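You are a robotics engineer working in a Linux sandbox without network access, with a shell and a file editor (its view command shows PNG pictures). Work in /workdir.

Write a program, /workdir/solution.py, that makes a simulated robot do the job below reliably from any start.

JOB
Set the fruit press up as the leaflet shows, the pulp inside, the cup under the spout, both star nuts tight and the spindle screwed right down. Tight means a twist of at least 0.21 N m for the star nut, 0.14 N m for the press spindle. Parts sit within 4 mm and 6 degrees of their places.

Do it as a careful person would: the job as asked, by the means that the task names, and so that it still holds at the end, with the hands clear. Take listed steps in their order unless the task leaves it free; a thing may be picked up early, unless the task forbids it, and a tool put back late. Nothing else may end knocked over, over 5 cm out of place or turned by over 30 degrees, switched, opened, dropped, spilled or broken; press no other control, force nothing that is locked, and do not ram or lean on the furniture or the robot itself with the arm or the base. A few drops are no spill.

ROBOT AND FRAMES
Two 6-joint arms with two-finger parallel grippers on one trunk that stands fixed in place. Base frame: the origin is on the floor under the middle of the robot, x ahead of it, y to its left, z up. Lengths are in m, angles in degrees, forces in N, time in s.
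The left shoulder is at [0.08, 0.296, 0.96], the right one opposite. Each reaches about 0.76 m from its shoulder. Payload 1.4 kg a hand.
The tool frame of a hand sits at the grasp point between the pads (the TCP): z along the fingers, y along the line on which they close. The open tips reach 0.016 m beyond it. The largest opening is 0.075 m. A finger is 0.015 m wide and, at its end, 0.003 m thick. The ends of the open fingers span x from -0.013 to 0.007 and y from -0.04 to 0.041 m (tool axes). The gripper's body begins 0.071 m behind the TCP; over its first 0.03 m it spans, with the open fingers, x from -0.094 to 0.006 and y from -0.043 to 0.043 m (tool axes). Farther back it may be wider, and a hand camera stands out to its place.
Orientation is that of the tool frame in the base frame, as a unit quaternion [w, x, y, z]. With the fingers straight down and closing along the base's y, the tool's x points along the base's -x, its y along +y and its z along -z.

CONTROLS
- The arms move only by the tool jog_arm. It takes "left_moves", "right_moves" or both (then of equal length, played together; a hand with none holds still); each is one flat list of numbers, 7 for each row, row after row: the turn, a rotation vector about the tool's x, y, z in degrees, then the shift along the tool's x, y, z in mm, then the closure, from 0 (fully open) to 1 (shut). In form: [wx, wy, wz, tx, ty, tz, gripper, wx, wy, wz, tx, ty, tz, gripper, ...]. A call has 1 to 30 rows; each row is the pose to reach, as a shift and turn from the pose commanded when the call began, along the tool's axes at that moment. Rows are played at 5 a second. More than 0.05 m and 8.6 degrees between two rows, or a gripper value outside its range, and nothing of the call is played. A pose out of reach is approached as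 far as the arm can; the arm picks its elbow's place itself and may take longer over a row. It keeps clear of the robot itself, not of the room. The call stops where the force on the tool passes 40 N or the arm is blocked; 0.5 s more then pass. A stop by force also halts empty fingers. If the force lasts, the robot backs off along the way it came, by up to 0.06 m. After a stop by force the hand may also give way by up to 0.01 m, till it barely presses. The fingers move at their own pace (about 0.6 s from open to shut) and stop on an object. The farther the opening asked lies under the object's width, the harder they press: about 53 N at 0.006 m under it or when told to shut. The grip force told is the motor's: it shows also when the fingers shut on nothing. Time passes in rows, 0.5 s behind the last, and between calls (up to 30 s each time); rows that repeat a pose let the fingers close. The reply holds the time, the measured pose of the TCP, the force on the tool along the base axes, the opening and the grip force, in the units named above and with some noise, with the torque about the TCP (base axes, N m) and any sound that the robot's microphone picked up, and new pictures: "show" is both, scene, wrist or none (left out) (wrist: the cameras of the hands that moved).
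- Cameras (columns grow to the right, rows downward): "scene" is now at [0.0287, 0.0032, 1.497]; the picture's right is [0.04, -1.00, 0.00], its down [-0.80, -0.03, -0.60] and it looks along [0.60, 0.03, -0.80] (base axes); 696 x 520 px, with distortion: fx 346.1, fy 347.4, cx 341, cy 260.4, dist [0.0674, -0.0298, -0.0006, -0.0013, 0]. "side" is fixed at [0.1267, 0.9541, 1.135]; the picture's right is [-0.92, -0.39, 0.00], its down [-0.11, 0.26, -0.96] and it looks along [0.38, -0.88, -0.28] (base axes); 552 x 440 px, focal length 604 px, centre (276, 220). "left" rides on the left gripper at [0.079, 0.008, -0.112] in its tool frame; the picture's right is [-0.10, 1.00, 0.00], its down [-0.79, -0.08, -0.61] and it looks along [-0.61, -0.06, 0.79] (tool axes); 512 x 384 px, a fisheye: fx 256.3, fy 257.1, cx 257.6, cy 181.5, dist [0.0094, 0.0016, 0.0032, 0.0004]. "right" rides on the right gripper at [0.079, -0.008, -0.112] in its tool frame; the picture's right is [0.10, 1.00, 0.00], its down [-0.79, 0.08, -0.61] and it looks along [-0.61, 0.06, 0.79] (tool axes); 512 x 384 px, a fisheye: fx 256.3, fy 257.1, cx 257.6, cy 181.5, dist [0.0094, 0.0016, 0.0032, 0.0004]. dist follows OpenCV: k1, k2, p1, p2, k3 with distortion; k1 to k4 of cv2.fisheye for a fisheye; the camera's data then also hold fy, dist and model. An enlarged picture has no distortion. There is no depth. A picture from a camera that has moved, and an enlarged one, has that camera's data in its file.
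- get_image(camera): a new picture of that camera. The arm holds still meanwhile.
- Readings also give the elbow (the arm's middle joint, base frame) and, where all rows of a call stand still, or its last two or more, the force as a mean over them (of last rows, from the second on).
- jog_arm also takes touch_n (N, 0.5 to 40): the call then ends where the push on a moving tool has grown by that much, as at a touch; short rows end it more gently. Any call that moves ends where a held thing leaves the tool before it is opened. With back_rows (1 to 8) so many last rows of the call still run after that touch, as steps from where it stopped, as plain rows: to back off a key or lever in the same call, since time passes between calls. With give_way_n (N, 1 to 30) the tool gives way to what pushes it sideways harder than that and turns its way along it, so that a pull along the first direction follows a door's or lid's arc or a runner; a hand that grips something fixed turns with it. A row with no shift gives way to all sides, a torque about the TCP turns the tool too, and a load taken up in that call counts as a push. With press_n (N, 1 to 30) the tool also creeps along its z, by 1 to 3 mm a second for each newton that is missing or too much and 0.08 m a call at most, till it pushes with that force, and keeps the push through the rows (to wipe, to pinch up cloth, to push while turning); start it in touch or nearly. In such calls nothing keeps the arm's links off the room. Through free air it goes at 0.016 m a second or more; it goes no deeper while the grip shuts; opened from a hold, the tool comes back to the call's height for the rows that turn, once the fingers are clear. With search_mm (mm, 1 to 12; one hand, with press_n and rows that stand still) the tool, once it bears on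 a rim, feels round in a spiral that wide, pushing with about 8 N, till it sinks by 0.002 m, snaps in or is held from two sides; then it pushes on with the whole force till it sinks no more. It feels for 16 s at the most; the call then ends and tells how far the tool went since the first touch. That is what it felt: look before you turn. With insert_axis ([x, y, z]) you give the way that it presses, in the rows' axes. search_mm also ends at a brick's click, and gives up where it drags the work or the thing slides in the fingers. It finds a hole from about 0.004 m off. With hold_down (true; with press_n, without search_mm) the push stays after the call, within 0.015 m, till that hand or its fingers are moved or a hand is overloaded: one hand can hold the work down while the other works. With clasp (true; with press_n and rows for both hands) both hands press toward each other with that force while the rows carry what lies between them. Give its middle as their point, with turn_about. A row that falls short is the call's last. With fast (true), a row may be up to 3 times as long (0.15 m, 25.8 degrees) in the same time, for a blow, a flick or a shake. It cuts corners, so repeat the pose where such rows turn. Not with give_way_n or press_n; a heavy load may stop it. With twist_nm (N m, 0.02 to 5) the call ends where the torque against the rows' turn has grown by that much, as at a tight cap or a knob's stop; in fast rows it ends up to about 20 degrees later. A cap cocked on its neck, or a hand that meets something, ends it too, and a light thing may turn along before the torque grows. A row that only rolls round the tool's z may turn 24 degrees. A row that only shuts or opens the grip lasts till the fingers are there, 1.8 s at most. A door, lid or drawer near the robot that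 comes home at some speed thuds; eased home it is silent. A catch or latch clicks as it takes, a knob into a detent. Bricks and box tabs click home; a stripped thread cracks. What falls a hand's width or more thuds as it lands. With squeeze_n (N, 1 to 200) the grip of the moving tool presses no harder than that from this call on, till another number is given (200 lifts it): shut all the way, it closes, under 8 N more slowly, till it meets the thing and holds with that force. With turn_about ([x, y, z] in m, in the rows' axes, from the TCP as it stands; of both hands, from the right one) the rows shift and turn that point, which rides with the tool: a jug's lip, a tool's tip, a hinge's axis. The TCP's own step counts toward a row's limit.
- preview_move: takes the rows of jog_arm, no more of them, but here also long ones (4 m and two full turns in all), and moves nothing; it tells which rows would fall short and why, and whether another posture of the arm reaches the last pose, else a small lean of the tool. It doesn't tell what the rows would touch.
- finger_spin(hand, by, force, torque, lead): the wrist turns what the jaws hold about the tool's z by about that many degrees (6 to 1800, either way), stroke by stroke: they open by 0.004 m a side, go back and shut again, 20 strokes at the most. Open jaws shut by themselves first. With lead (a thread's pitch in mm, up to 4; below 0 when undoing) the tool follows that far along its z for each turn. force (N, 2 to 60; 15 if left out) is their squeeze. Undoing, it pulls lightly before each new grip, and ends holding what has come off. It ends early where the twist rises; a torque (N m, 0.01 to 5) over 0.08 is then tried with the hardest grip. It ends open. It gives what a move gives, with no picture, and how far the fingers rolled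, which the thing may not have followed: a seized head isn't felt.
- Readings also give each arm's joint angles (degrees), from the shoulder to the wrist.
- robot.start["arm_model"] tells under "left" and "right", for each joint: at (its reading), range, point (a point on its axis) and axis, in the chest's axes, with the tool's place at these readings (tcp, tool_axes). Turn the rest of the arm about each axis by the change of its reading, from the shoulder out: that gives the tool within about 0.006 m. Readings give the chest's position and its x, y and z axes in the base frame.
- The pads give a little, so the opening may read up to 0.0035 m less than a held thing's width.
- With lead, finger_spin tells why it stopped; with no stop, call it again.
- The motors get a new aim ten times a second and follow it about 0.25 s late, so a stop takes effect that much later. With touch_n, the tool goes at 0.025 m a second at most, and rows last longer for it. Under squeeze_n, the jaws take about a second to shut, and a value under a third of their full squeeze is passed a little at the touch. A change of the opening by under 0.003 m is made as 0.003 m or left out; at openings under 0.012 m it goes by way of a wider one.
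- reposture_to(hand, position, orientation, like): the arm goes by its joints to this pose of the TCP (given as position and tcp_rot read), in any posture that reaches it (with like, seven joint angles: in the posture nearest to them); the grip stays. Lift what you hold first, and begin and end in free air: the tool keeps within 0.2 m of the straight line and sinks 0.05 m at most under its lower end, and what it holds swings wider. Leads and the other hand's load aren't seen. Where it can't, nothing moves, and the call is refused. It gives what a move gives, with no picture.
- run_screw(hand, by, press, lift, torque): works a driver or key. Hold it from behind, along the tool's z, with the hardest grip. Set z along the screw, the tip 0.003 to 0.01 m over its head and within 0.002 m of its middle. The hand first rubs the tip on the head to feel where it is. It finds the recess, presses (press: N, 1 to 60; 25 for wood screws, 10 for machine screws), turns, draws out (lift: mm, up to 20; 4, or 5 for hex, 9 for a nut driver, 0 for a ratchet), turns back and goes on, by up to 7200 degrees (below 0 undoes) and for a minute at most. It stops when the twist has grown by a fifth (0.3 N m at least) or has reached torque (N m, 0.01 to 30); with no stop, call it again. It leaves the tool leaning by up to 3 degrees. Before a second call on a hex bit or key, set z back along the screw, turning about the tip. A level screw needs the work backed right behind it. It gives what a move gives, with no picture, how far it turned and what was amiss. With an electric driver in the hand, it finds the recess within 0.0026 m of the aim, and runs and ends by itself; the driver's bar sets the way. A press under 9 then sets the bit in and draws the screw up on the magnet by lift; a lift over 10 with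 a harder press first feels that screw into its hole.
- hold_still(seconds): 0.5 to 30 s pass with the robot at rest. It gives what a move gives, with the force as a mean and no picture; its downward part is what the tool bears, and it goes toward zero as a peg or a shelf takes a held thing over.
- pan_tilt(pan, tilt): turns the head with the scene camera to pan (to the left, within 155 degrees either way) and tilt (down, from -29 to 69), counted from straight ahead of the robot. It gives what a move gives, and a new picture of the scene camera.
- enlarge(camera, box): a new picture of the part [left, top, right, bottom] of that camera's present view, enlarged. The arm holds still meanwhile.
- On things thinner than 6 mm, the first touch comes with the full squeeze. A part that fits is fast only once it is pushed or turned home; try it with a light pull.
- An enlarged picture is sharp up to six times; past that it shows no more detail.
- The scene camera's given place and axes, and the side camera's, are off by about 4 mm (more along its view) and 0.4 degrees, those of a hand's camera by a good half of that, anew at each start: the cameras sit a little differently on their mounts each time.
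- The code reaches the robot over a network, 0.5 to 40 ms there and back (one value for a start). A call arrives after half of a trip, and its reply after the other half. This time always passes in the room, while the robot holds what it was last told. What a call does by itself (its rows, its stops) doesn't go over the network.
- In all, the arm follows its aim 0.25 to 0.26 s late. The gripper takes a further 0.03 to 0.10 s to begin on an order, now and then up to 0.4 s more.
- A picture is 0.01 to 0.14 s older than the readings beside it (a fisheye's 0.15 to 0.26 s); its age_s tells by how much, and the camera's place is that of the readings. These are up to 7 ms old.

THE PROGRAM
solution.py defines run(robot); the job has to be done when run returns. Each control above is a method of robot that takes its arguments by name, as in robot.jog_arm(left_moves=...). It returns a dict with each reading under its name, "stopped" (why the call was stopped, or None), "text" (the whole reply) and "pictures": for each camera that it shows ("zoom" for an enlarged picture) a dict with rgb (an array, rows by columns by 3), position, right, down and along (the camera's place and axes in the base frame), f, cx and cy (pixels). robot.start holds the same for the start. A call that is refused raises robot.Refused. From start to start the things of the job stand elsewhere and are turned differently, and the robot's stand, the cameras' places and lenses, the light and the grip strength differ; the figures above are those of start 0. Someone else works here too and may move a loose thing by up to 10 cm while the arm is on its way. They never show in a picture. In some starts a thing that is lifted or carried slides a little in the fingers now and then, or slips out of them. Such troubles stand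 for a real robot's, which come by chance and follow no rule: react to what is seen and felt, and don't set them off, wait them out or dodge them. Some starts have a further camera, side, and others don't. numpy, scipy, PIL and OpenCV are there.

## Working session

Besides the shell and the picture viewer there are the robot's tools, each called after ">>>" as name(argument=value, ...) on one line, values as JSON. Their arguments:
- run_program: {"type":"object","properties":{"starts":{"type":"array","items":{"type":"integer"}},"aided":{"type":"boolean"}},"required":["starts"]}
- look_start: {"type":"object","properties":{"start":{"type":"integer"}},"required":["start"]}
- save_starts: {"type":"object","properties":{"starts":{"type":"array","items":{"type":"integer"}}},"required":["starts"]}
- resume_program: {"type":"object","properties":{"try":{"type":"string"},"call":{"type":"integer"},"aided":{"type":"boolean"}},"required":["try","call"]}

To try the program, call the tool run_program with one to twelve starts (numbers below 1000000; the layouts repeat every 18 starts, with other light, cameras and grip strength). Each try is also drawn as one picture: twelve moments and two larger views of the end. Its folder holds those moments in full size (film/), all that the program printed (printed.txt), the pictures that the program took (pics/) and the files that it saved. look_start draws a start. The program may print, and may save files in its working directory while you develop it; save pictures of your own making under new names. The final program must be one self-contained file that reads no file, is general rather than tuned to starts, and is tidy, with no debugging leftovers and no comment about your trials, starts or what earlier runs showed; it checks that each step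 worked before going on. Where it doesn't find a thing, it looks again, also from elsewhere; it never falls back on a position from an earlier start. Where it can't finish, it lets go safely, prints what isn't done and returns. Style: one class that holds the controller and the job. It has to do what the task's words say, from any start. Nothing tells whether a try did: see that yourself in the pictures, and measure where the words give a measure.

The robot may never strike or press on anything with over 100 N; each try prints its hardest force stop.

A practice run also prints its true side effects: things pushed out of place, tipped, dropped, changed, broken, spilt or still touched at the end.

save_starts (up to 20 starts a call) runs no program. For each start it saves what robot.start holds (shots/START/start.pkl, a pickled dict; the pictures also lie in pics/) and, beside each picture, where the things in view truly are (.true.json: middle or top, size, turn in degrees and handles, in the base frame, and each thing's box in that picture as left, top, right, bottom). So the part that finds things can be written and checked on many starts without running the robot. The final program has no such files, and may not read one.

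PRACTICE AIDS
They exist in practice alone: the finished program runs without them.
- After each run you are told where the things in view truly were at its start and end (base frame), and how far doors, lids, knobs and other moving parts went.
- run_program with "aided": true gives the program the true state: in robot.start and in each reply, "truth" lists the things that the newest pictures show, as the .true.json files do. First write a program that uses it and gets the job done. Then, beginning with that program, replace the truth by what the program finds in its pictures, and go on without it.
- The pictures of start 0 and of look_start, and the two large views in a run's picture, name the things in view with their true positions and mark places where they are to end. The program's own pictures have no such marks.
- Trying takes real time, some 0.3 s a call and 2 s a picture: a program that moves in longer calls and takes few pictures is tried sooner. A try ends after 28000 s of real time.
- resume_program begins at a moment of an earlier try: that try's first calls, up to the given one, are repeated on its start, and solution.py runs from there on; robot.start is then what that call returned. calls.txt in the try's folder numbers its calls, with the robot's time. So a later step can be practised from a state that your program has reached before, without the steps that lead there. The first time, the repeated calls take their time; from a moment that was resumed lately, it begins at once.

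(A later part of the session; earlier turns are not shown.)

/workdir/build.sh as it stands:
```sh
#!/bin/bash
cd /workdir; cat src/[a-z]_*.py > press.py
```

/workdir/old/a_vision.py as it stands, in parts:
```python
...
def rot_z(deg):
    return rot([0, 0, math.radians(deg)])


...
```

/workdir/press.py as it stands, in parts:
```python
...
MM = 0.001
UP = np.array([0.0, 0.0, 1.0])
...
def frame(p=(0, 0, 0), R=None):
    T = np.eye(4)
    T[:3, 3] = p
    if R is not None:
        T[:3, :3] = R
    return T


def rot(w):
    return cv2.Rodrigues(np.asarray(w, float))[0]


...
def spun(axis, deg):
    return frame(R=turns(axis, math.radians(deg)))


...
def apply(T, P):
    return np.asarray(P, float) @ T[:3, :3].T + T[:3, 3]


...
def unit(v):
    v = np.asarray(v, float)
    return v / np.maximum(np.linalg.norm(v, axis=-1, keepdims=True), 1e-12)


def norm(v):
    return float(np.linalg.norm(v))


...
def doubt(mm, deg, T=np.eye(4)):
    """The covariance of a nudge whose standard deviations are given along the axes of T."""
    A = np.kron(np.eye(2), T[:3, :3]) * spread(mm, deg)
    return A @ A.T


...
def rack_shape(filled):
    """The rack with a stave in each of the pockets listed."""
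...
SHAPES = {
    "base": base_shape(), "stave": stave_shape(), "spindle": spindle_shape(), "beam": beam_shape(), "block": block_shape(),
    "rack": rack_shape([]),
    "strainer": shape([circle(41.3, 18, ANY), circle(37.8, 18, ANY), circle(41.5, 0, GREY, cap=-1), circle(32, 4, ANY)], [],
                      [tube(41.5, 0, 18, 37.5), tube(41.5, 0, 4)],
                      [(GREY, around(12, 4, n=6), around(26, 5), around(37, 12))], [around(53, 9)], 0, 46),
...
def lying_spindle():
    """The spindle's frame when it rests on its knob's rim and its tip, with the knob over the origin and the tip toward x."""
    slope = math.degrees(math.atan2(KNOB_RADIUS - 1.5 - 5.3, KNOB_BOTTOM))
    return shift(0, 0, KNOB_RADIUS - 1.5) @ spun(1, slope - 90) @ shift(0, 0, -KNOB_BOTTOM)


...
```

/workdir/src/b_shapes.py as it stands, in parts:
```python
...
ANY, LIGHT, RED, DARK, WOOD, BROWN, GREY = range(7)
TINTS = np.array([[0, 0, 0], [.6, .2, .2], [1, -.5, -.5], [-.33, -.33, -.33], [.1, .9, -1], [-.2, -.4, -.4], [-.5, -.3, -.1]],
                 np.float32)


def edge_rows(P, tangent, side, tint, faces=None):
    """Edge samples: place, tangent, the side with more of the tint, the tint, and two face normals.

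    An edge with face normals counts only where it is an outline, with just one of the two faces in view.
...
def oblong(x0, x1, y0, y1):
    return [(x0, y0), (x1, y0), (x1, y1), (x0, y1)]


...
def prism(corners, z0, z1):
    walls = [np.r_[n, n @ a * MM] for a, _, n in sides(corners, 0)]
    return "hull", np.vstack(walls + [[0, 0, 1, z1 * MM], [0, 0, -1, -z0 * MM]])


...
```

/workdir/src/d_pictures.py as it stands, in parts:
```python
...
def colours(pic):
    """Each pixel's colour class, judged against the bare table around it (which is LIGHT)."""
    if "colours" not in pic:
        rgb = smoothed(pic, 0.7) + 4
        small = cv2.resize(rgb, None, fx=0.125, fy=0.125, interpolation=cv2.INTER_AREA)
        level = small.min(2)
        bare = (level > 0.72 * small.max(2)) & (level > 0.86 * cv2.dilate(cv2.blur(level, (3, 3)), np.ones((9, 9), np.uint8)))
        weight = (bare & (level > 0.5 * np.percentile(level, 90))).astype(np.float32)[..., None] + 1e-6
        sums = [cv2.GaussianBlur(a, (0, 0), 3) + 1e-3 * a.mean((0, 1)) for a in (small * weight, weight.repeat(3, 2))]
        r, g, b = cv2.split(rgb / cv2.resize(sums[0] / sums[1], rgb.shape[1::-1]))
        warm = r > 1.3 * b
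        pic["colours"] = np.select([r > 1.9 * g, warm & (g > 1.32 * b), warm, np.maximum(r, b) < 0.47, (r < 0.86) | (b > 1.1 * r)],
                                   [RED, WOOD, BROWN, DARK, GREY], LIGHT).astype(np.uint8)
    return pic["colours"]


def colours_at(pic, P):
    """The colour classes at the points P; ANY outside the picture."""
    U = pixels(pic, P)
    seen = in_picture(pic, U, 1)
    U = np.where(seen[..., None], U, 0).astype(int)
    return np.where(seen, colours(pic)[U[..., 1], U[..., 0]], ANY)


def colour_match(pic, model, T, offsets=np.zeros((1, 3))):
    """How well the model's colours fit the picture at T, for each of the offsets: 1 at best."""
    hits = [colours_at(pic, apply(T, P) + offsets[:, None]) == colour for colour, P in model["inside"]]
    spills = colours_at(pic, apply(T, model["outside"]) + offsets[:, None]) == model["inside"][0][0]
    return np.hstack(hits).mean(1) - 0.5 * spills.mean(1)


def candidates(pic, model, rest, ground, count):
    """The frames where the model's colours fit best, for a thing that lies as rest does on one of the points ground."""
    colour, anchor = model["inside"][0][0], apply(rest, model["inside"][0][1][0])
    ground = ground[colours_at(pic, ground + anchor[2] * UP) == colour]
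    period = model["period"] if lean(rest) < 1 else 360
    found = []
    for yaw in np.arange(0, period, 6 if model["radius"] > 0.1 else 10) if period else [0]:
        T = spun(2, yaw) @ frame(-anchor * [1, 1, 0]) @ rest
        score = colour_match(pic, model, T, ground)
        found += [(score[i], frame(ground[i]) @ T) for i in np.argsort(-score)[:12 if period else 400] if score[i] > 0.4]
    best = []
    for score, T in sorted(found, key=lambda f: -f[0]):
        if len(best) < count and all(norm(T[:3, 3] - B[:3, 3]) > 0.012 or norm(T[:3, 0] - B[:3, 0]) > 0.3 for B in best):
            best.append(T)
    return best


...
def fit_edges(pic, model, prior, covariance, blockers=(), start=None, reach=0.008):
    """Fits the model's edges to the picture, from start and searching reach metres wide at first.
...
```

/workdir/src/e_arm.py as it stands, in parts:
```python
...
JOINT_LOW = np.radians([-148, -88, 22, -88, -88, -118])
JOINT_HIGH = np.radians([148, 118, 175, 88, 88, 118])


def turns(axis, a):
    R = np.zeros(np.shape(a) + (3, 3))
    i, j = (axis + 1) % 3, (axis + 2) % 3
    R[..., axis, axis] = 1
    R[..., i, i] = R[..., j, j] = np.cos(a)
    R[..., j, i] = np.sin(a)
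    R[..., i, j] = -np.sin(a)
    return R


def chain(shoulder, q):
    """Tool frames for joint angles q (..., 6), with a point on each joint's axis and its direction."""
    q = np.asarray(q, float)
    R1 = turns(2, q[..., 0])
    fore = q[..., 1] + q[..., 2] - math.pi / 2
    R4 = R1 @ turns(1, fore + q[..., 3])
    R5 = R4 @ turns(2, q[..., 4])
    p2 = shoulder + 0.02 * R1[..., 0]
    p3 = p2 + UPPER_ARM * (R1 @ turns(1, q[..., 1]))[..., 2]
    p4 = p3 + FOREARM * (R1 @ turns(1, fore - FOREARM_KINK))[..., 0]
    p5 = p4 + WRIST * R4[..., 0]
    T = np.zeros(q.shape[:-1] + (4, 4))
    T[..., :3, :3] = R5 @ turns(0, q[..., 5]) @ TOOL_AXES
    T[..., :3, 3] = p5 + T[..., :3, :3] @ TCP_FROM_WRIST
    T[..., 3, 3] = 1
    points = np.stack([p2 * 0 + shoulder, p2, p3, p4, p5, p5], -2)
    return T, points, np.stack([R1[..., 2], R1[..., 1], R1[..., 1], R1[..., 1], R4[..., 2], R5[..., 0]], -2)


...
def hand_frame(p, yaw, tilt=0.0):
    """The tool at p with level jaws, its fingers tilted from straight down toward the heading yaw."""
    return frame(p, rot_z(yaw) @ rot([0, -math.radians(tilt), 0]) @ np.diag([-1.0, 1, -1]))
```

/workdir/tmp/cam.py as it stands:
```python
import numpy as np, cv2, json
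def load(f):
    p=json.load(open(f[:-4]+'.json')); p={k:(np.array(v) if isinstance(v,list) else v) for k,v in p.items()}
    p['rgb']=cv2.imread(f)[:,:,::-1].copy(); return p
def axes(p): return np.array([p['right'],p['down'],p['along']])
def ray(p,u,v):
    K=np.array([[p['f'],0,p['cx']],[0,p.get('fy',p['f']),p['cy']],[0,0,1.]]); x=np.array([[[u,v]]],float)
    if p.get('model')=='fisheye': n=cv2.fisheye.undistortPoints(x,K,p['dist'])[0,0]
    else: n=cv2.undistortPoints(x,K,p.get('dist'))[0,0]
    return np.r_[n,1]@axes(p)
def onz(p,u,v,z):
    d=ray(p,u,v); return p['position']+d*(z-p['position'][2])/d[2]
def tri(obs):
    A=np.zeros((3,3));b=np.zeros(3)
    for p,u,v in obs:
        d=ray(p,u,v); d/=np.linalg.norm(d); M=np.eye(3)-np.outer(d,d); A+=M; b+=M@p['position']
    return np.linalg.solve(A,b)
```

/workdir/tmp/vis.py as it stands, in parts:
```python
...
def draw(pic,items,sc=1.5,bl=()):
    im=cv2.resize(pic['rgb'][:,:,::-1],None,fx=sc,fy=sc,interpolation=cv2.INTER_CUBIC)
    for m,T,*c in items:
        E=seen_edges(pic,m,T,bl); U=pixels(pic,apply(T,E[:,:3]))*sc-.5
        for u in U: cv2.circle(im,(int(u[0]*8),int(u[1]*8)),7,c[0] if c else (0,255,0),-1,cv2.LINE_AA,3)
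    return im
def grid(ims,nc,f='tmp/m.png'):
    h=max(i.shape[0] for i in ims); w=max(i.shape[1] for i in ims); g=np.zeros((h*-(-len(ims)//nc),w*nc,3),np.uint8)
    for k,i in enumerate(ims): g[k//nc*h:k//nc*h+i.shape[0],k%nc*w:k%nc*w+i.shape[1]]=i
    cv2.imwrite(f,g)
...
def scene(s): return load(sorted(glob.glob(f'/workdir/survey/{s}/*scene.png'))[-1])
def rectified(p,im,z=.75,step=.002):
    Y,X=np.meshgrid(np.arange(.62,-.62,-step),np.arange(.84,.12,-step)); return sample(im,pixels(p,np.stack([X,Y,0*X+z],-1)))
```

```bash
cd /workdir; python3 - <<'E'
import re
s=open('src/e_arm.py').read()
a=s.index('def turns'); b=s.index('def chain')
s=s[:a]+s[b:]
s=s.replace('''    return frame(p, rot_z(yaw) @ rot([0, -math.radians(tilt), 0]) @ np.diag([-1.0, 1, -1]))
''','''    return frame(p) @ spun(2, yaw) @ spun(1, 180 - tilt)


def jacobian(shoulder, q, point):
    """How a point that rides with the tool is nudged by each joint."""
    _, P, axes = chain(shoulder, q)
    return np.vstack([np.cross(axes, point - P).T, axes.T])


# ---------------------------------------------------------------- the gripper (tool frame, mm)

FULL_OPENING = 75.0
# Along a finger: z, the x of its two edges, its thickness.
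FINGER = np.array([[16, -8, 4, 3], [8, -13, 6, 5], [0, -17, 6, 7.5], [-20, -30, 6, 15], [-40, -46, 6, 23], [-58, -70, 6, 27], [-71, -94, 6, 27]])


@functools.lru_cache(maxsize=None)
def hand_spheres(side, opening):
    """Spheres (x, y, z, radius) in metres that cover the hand; those away from the fingertips include a margin."""
    out = []
    for z in (16, 12, 8, 4, 0, -5, -10, -16, -23, -31, -40, -49, -58, -66):
        x0, x1, thickness = (np.interp(-z, -FINGER[:, 0], FINGER[:, k]) for k in (1, 2, 3))
        r = min(thickness / 2, 7.0)
        for x in np.linspace(x0 + r, x1 - r, math.ceil((x1 - x0) / (1.2 * r + 2))):
            out += [(x, s * (opening / 2 + y), z, r + max(0, -z - 30) / 12) for s in (1, -1) for y in {r, thickness - r}]
    out += [(x, y, -81, 16) for x in np.linspace(-83, -5, 6) for y in np.linspace(-32, 32, 5)]
    out += [(-44, 0, z, 36) for z in (-115, -140, -165)] + [(-80, 0, -112, 20)]
    out += [(x, 8 * side, -122, 11) for x in range(0, 80, 12)] + [(86, 8 * side, -121, 19)]
    return np.array(out) * MM


def hand_solids(opening):
    """The fingers and the gripper's body, as they hide things from a camera."""
    solids = [prism(oblong(-94, 6, -70, 70), -190, -62)]
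    for s, (near, far) in itertools.product((1, -1), ((0, 2), (2, 4), (4, 6))):
        (z0, x0, _, t0), (z1, x1, _, t1) = FINGER[near], FINGER[far]
        back, outer = unit([z1 - z0, 0, x0 - x1]), unit([0, s * (z0 - z1), t1 - t0])
        planes = [[0, 0, 1, z0], [0, 0, -1, -z1], [1, 0, 0, 6], [0, -s, 0, -opening / 2], [*back, back @ [x0, 0, z0]],
                  [*outer, outer @ [0, s * (opening / 2 + t0), z0]]]
        solids.append(("hull", np.array(planes) * [1, 1, 1, MM]))
    return solids


def arm_spheres(shoulder, Q, spheres):
    """For each posture in Q the centres of the hand's spheres, the wrist's and the forearm's, and their radii."""
    T, P, axes = chain(shoulder, Q)
    links = [P[:, 4] + 0.07 * axes[:, 4], P[:, 4] + 0.035 * axes[:, 4], (P[:, 3] + P[:, 4]) / 2]
    links += [P[:, 3] + t * (P[:, 2] - P[:, 3]) for t in (0, 0.2, 0.4)]
    centres = np.einsum("qij,nj->qni", T[:, :3, :3], spheres[:, :3]) + T[:, None, :3, 3]
    return np.concatenate([centres, np.stack(links, 1)], 1), np.r_[spheres[:, 3], np.full(len(links), 0.05)]
''')
s=s.replace('''JOINT_HIGH = np.radians([148, 118, 175, 88, 88, 118])
''','''JOINT_HIGH = np.radians([148, 118, 175, 88, 88, 118])
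JOINT_STIFFNESS = np.array([80.0, 80, 80, 10, 10, 10])
JOINT_FRICTION = np.radians([0.28, 1.15, 0.95, 0.75, 0.75, 0.58])
JOINT_SCATTER = np.radians([0.08, 0.2, 0.25, 0.2, 0.13, 0.13])
''')
open('src/e_arm.py','w').write(s)
s=open('src/d_pictures.py').read()
s=s.replace('''        level = small.min(2)
        bare = (level > 0.72 * small.max(2)) & (level > 0.86 * cv2.dilate(cv2.blur(level, (3, 3)), np.ones((9, 9), np.uint8)))
        weight = (bare & (level > 0.5 * np.percentile(level, 90))).astype(np.float32)[..., None] + 1e-6
        sums = [cv2.GaussianBlur(a, (0, 0), 3) + 1e-3 * a.mean((0, 1)) for a in (small * weight, weight.repeat(3, 2))]
''','''        level = small.min(2)
        closed = cv2.morphologyEx(level, cv2.MORPH_CLOSE, np.ones((13, 13), np.uint8))
        bare = (level > 0.6 * small.max(2)) & (level > 0.9 * closed) & (level > 0.4 * np.percentile(level, 90))
        weight = bare.astype(np.float32)[..., None] + 1e-6
        sums = [cv2.GaussianBlur(a, (0, 0), 2.5) + 1e-3 * a.mean((0, 1)) for a in (small * weight, weight.repeat(3, 2))]
''')
s=s.replace('''    hits = [colours_at(pic, apply(T, P) + offsets[:, None]) == colour for colour, P in model["inside"]]
    spills = colours_at(pic, apply(T, model["outside"]) + offsets[:, None]) == model["inside"][0][0]
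''','''    hits = [LIKENESS[colour, colours_at(pic, apply(T, P) + offsets[:, None])] for colour, P in model["inside"]]
    spills = LIKENESS[model["inside"][0][0], colours_at(pic, apply(T, model["outside"]) + offsets[:, None])]
''')
s=s.replace('''ground[colours_at(pic, ground + anchor[2] * UP) == colour]''','''ground[LIKENESS[colour, colours_at(pic, ground + anchor[2] * UP)] > 0.45]''')
s+='''

def table_top(pic, height):
    """A grid of points on the table: within the outline of the largest bare patch in the picture."""
    X, Y = np.meshgrid(np.arange(0.16, 0.9, 0.004), np.arange(-0.8, 0.8, 0.004), indexing="ij")
    P = np.stack([X, Y, np.full(X.shape, height)], -1)
    bare = cv2.morphologyEx((colours_at(pic, P) == LIGHT).astype(np.uint8), cv2.MORPH_OPEN, np.ones((9, 9), np.uint8))
    patches = cv2.findContours(bare, cv2.RETR_EXTERNAL, cv2.CHAIN_APPROX_SIMPLE)[0]
    if not patches:
        return P.reshape(-1, 3)
    inside = cv2.fillConvexPoly(np.zeros_like(bare), cv2.convexHull(max(patches, key=cv2.contourArea)), 1)
    return P[cv2.dilate(inside, np.ones((7, 7), np.uint8)) > 0]


def find_thing(pic, model, rests, ground, blockers=()):
    """Searches the picture for a thing that lies in one of the ways rests; gives (score, frame), the best first."""
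    found = []
    for rest in rests:
        for guess in candidates(pic, model, rest, ground, 5):
            T, share, _ = fit_edges(pic, model, guess, doubt((6, 6, 0.5), (0.3, 0.3, 6)), blockers, reach=0.006)
            found.append((share + colour_match(pic, model, T)[0], T))
    return sorted(found, key=lambda f: -f[0])
'''
open('src/d_pictures.py','w').write(s)
s=open('src/b_shapes.py').read()
s=s.replace('''                 np.float32)

''','''                 np.float32)
# How far a colour seen (column) stands for the colour expected (row).
LIKENESS = np.eye(7)
LIKENESS[BROWN, [WOOD, DARK]], LIKENESS[WOOD, BROWN], LIKENESS[DARK, GREY], LIKENESS[GREY, DARK] = 0.6, 0.5, 0.3, 0.3

''',1)
open('src/b_shapes.py','w').write(s)
E
./build.sh; cat > tmp/t1.py <<'E'
from vis import *
ims=[]; res={}
for s in range(18):
    p=scene(s); t=time.process_time(); g=table_top(p,.74); items=[]; line=f'{s:2d} '; res[s]={}
    for n in ('base','rack','beam','plate','parcel','hoop','strainer','cup','block','spindle','nut'):
        m=rack_shape(range(10)) if n=='rack' else SHAPES[n]
        f=find_thing(p,m,[lying_spindle() if n=='spindle' else np.eye(4)],g)
        if not f: line+=n[:4]+' --- '; continue
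        o=[x for x in f if norm(x[1][:3,3]-f[0][1][:3,3])>(.08 if n in('spindle','base','rack') else .025)]
        line+=f'{n[:4]} {f[0][0]:.2f}/{o[0][0] if o else 0:.2f} '; items.append((m,f[0][1])); res[s][n]=f[0][1]
        if n=='nut' and o: items.append((m,o[0][1])); res[s]['nut1']=o[0][1]
    print(line,round(time.process_time()-t,1))
    ims.append(rectified(p,draw(p,items,1.0),step=.0026))
grid(ims,4); pickle.dump(res,open('tmp/found.pkl','wb'))
E
timeout 300 python3 tmp/t1.py
```

```text
 0 base 1.75/0.00 rack 1.71/0.00 beam 1.71/0.69 plat 1.86/0.63 parc 1.22/1.14 hoop 1.95/0.00 stra 1.77/0.00 cup 1.69/1.17 bloc 1.91/0.00 spin 1.64/0.00 nut 1.91/1.83  3.2
 1 base 1.79/0.00 rack 1.87/0.00 beam 0.88/0.82 plat 0.70/0.43 parc 1.28/1.25 hoop 0.64/0.60 stra 0.76/0.73 cup 1.32/1.30 bloc 1.93/0.00 spin 1.45/1.39 nut 1.92/1.84  2.4
 2 base 1.67/0.00 rack 1.64/0.00 beam 1.71/0.62 plat 1.68/0.62 parc 1.36/1.32 hoop 1.94/0.00 stra 1.53/0.86 cup 1.64/1.01 bloc 1.93/1.05 spin 1.53/1.02 nut 1.92/1.91  3.0
 3 base 1.69/0.00 rack 1.62/0.00 beam 1.92/0.69 plat 1.77/0.51 parc 1.71/1.27 hoop 1.91/0.00 stra 1.64/1.04 cup 1.63/1.21 bloc 1.58/0.92 spin 1.01/1.00 nut 1.99/1.92  3.9
 4 base 1.67/0.00 rack 1.63/0.00 beam 1.94/0.73 plat 1.69/0.77 parc 1.22/1.08 hoop 1.94/0.00 stra 1.77/1.29 cup 1.61/1.23 bloc 1.85/0.93 spin 1.58/1.12 nut 1.98/1.96  3.8
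 5 base 1.66/0.00 rack 1.80/0.00 beam 1.81/0.71 plat 1.69/0.65 parc 1.23/1.19 hoop 1.84/0.00 stra 1.85/0.00 cup 1.82/1.21 bloc 1.93/1.09 spin 1.17/1.12 nut 2.00/1.84  3.7
 6 base 1.72/0.00 rack 1.70/0.00 beam 1.79/0.69 plat 1.75/0.64 parc 1.57/1.27 hoop 1.90/0.00 stra 1.65/0.00 cup 1.63/1.46 bloc 1.90/0.00 spin 1.48/1.25 nut 1.99/1.98  3.8
 7 base 1.62/0.00 rack 1.87/0.00 beam 1.75/0.69 plat 1.60/0.62 parc 1.35/1.32 hoop 1.90/0.00 stra 1.87/0.00 cup 1.72/1.41 bloc 1.80/1.33 spin 1.44/1.08 nut 2.00/1.92  2.7
 8 base 1.66/0.00 rack 1.53/0.00 beam 1.69/0.63 plat 1.38/0.57 parc 1.38/1.29 hoop 2.00/0.69 stra 1.80/0.00 cup 1.58/1.28 bloc 1.71/1.27 spin 1.38/1.02 nut 1.92/1.84  3.8
 9 base 1.74/0.00 rack 1.65/0.00 beam 1.75/0.55 plat 1.76/0.53 parc 1.33/1.21 hoop 1.95/0.00 stra 1.73/0.00 cup 1.66/1.34 bloc 1.69/1.04 spin 1.07/0.00 nut 1.92/1.90  3.8
10 base 1.68/0.00 rack 1.67/0.00 beam 1.80/0.73 plat 1.83/0.85 parc 1.41/1.28 hoop 1.96/0.00 stra 1.68/0.80 cup 1.73/1.32 bloc 1.94/0.84 spin 1.68/1.08 nut 1.96/1.72  4.0
11 base 1.70/0.00 rack 1.82/0.00 beam 0.78/0.65 plat 0.64/0.45 parc 1.44/1.29 hoop 0.88/0.72 stra 0.90/0.82 cup 1.29/1.29 bloc 1.82/0.00 spin 1.58/0.00 nut 1.84/1.84  2.2
12 base 1.72/0.00 rack 1.53/0.00 beam 1.75/0.00 plat 1.83/0.75 parc 1.50/1.21 hoop 1.90/0.00 stra 1.65/0.00 cup 1.72/1.26 bloc 1.72/0.00 spin 0.96/0.84 nut 2.00/1.92  4.3
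13 base 1.75/0.00 rack 1.63/0.00 beam 1.75/0.75 plat 1.78/0.76 parc 1.34/1.27 hoop 1.96/0.00 stra 1.78/0.00 cup 1.62/1.45 bloc 1.93/0.00 spin 1.22/1.11 nut 1.92/1.46  4.2
14 base 1.64/0.00 rack 1.84/0.00 beam 0.70/0.59 plat 0.61/0.00 parc 1.31/1.27 hoop 1.25/0.73 stra 0.97/0.81 cup 1.15/1.13 bloc 1.86/0.00 spin 1.42/1.29 nut 1.59/1.49  2.4
15 base 1.61/0.00 rack 1.70/0.00 beam 1.74/0.67 plat 1.50/0.76 parc 1.71/1.24 hoop 1.98/0.00 stra 1.82/0.00 cup 1.67/1.18 bloc 1.72/0.00 spin 1.46/1.26 nut 2.00/1.92  2.8
16 base 1.65/0.00 rack 1.87/0.00 beam 1.78/0.69 plat 1.84/0.00 parc 1.41/1.21 hoop 1.93/0.00 stra 1.74/0.00 cup 1.69/1.30 bloc 1.05/0.99 spin 1.11/1.04 nut 1.92/1.84  2.2
17 base 1.70/0.00 rack 1.61/0.00 beam 1.74/0.70 plat 1.46/0.77 parc 1.36/1.31 hoop 1.98/0.00 stra 1.68/0.92 cup 1.36/1.31 bloc 1.93/0.00 spin 1.55/0.98 nut 1.84/1.84  3.8
```

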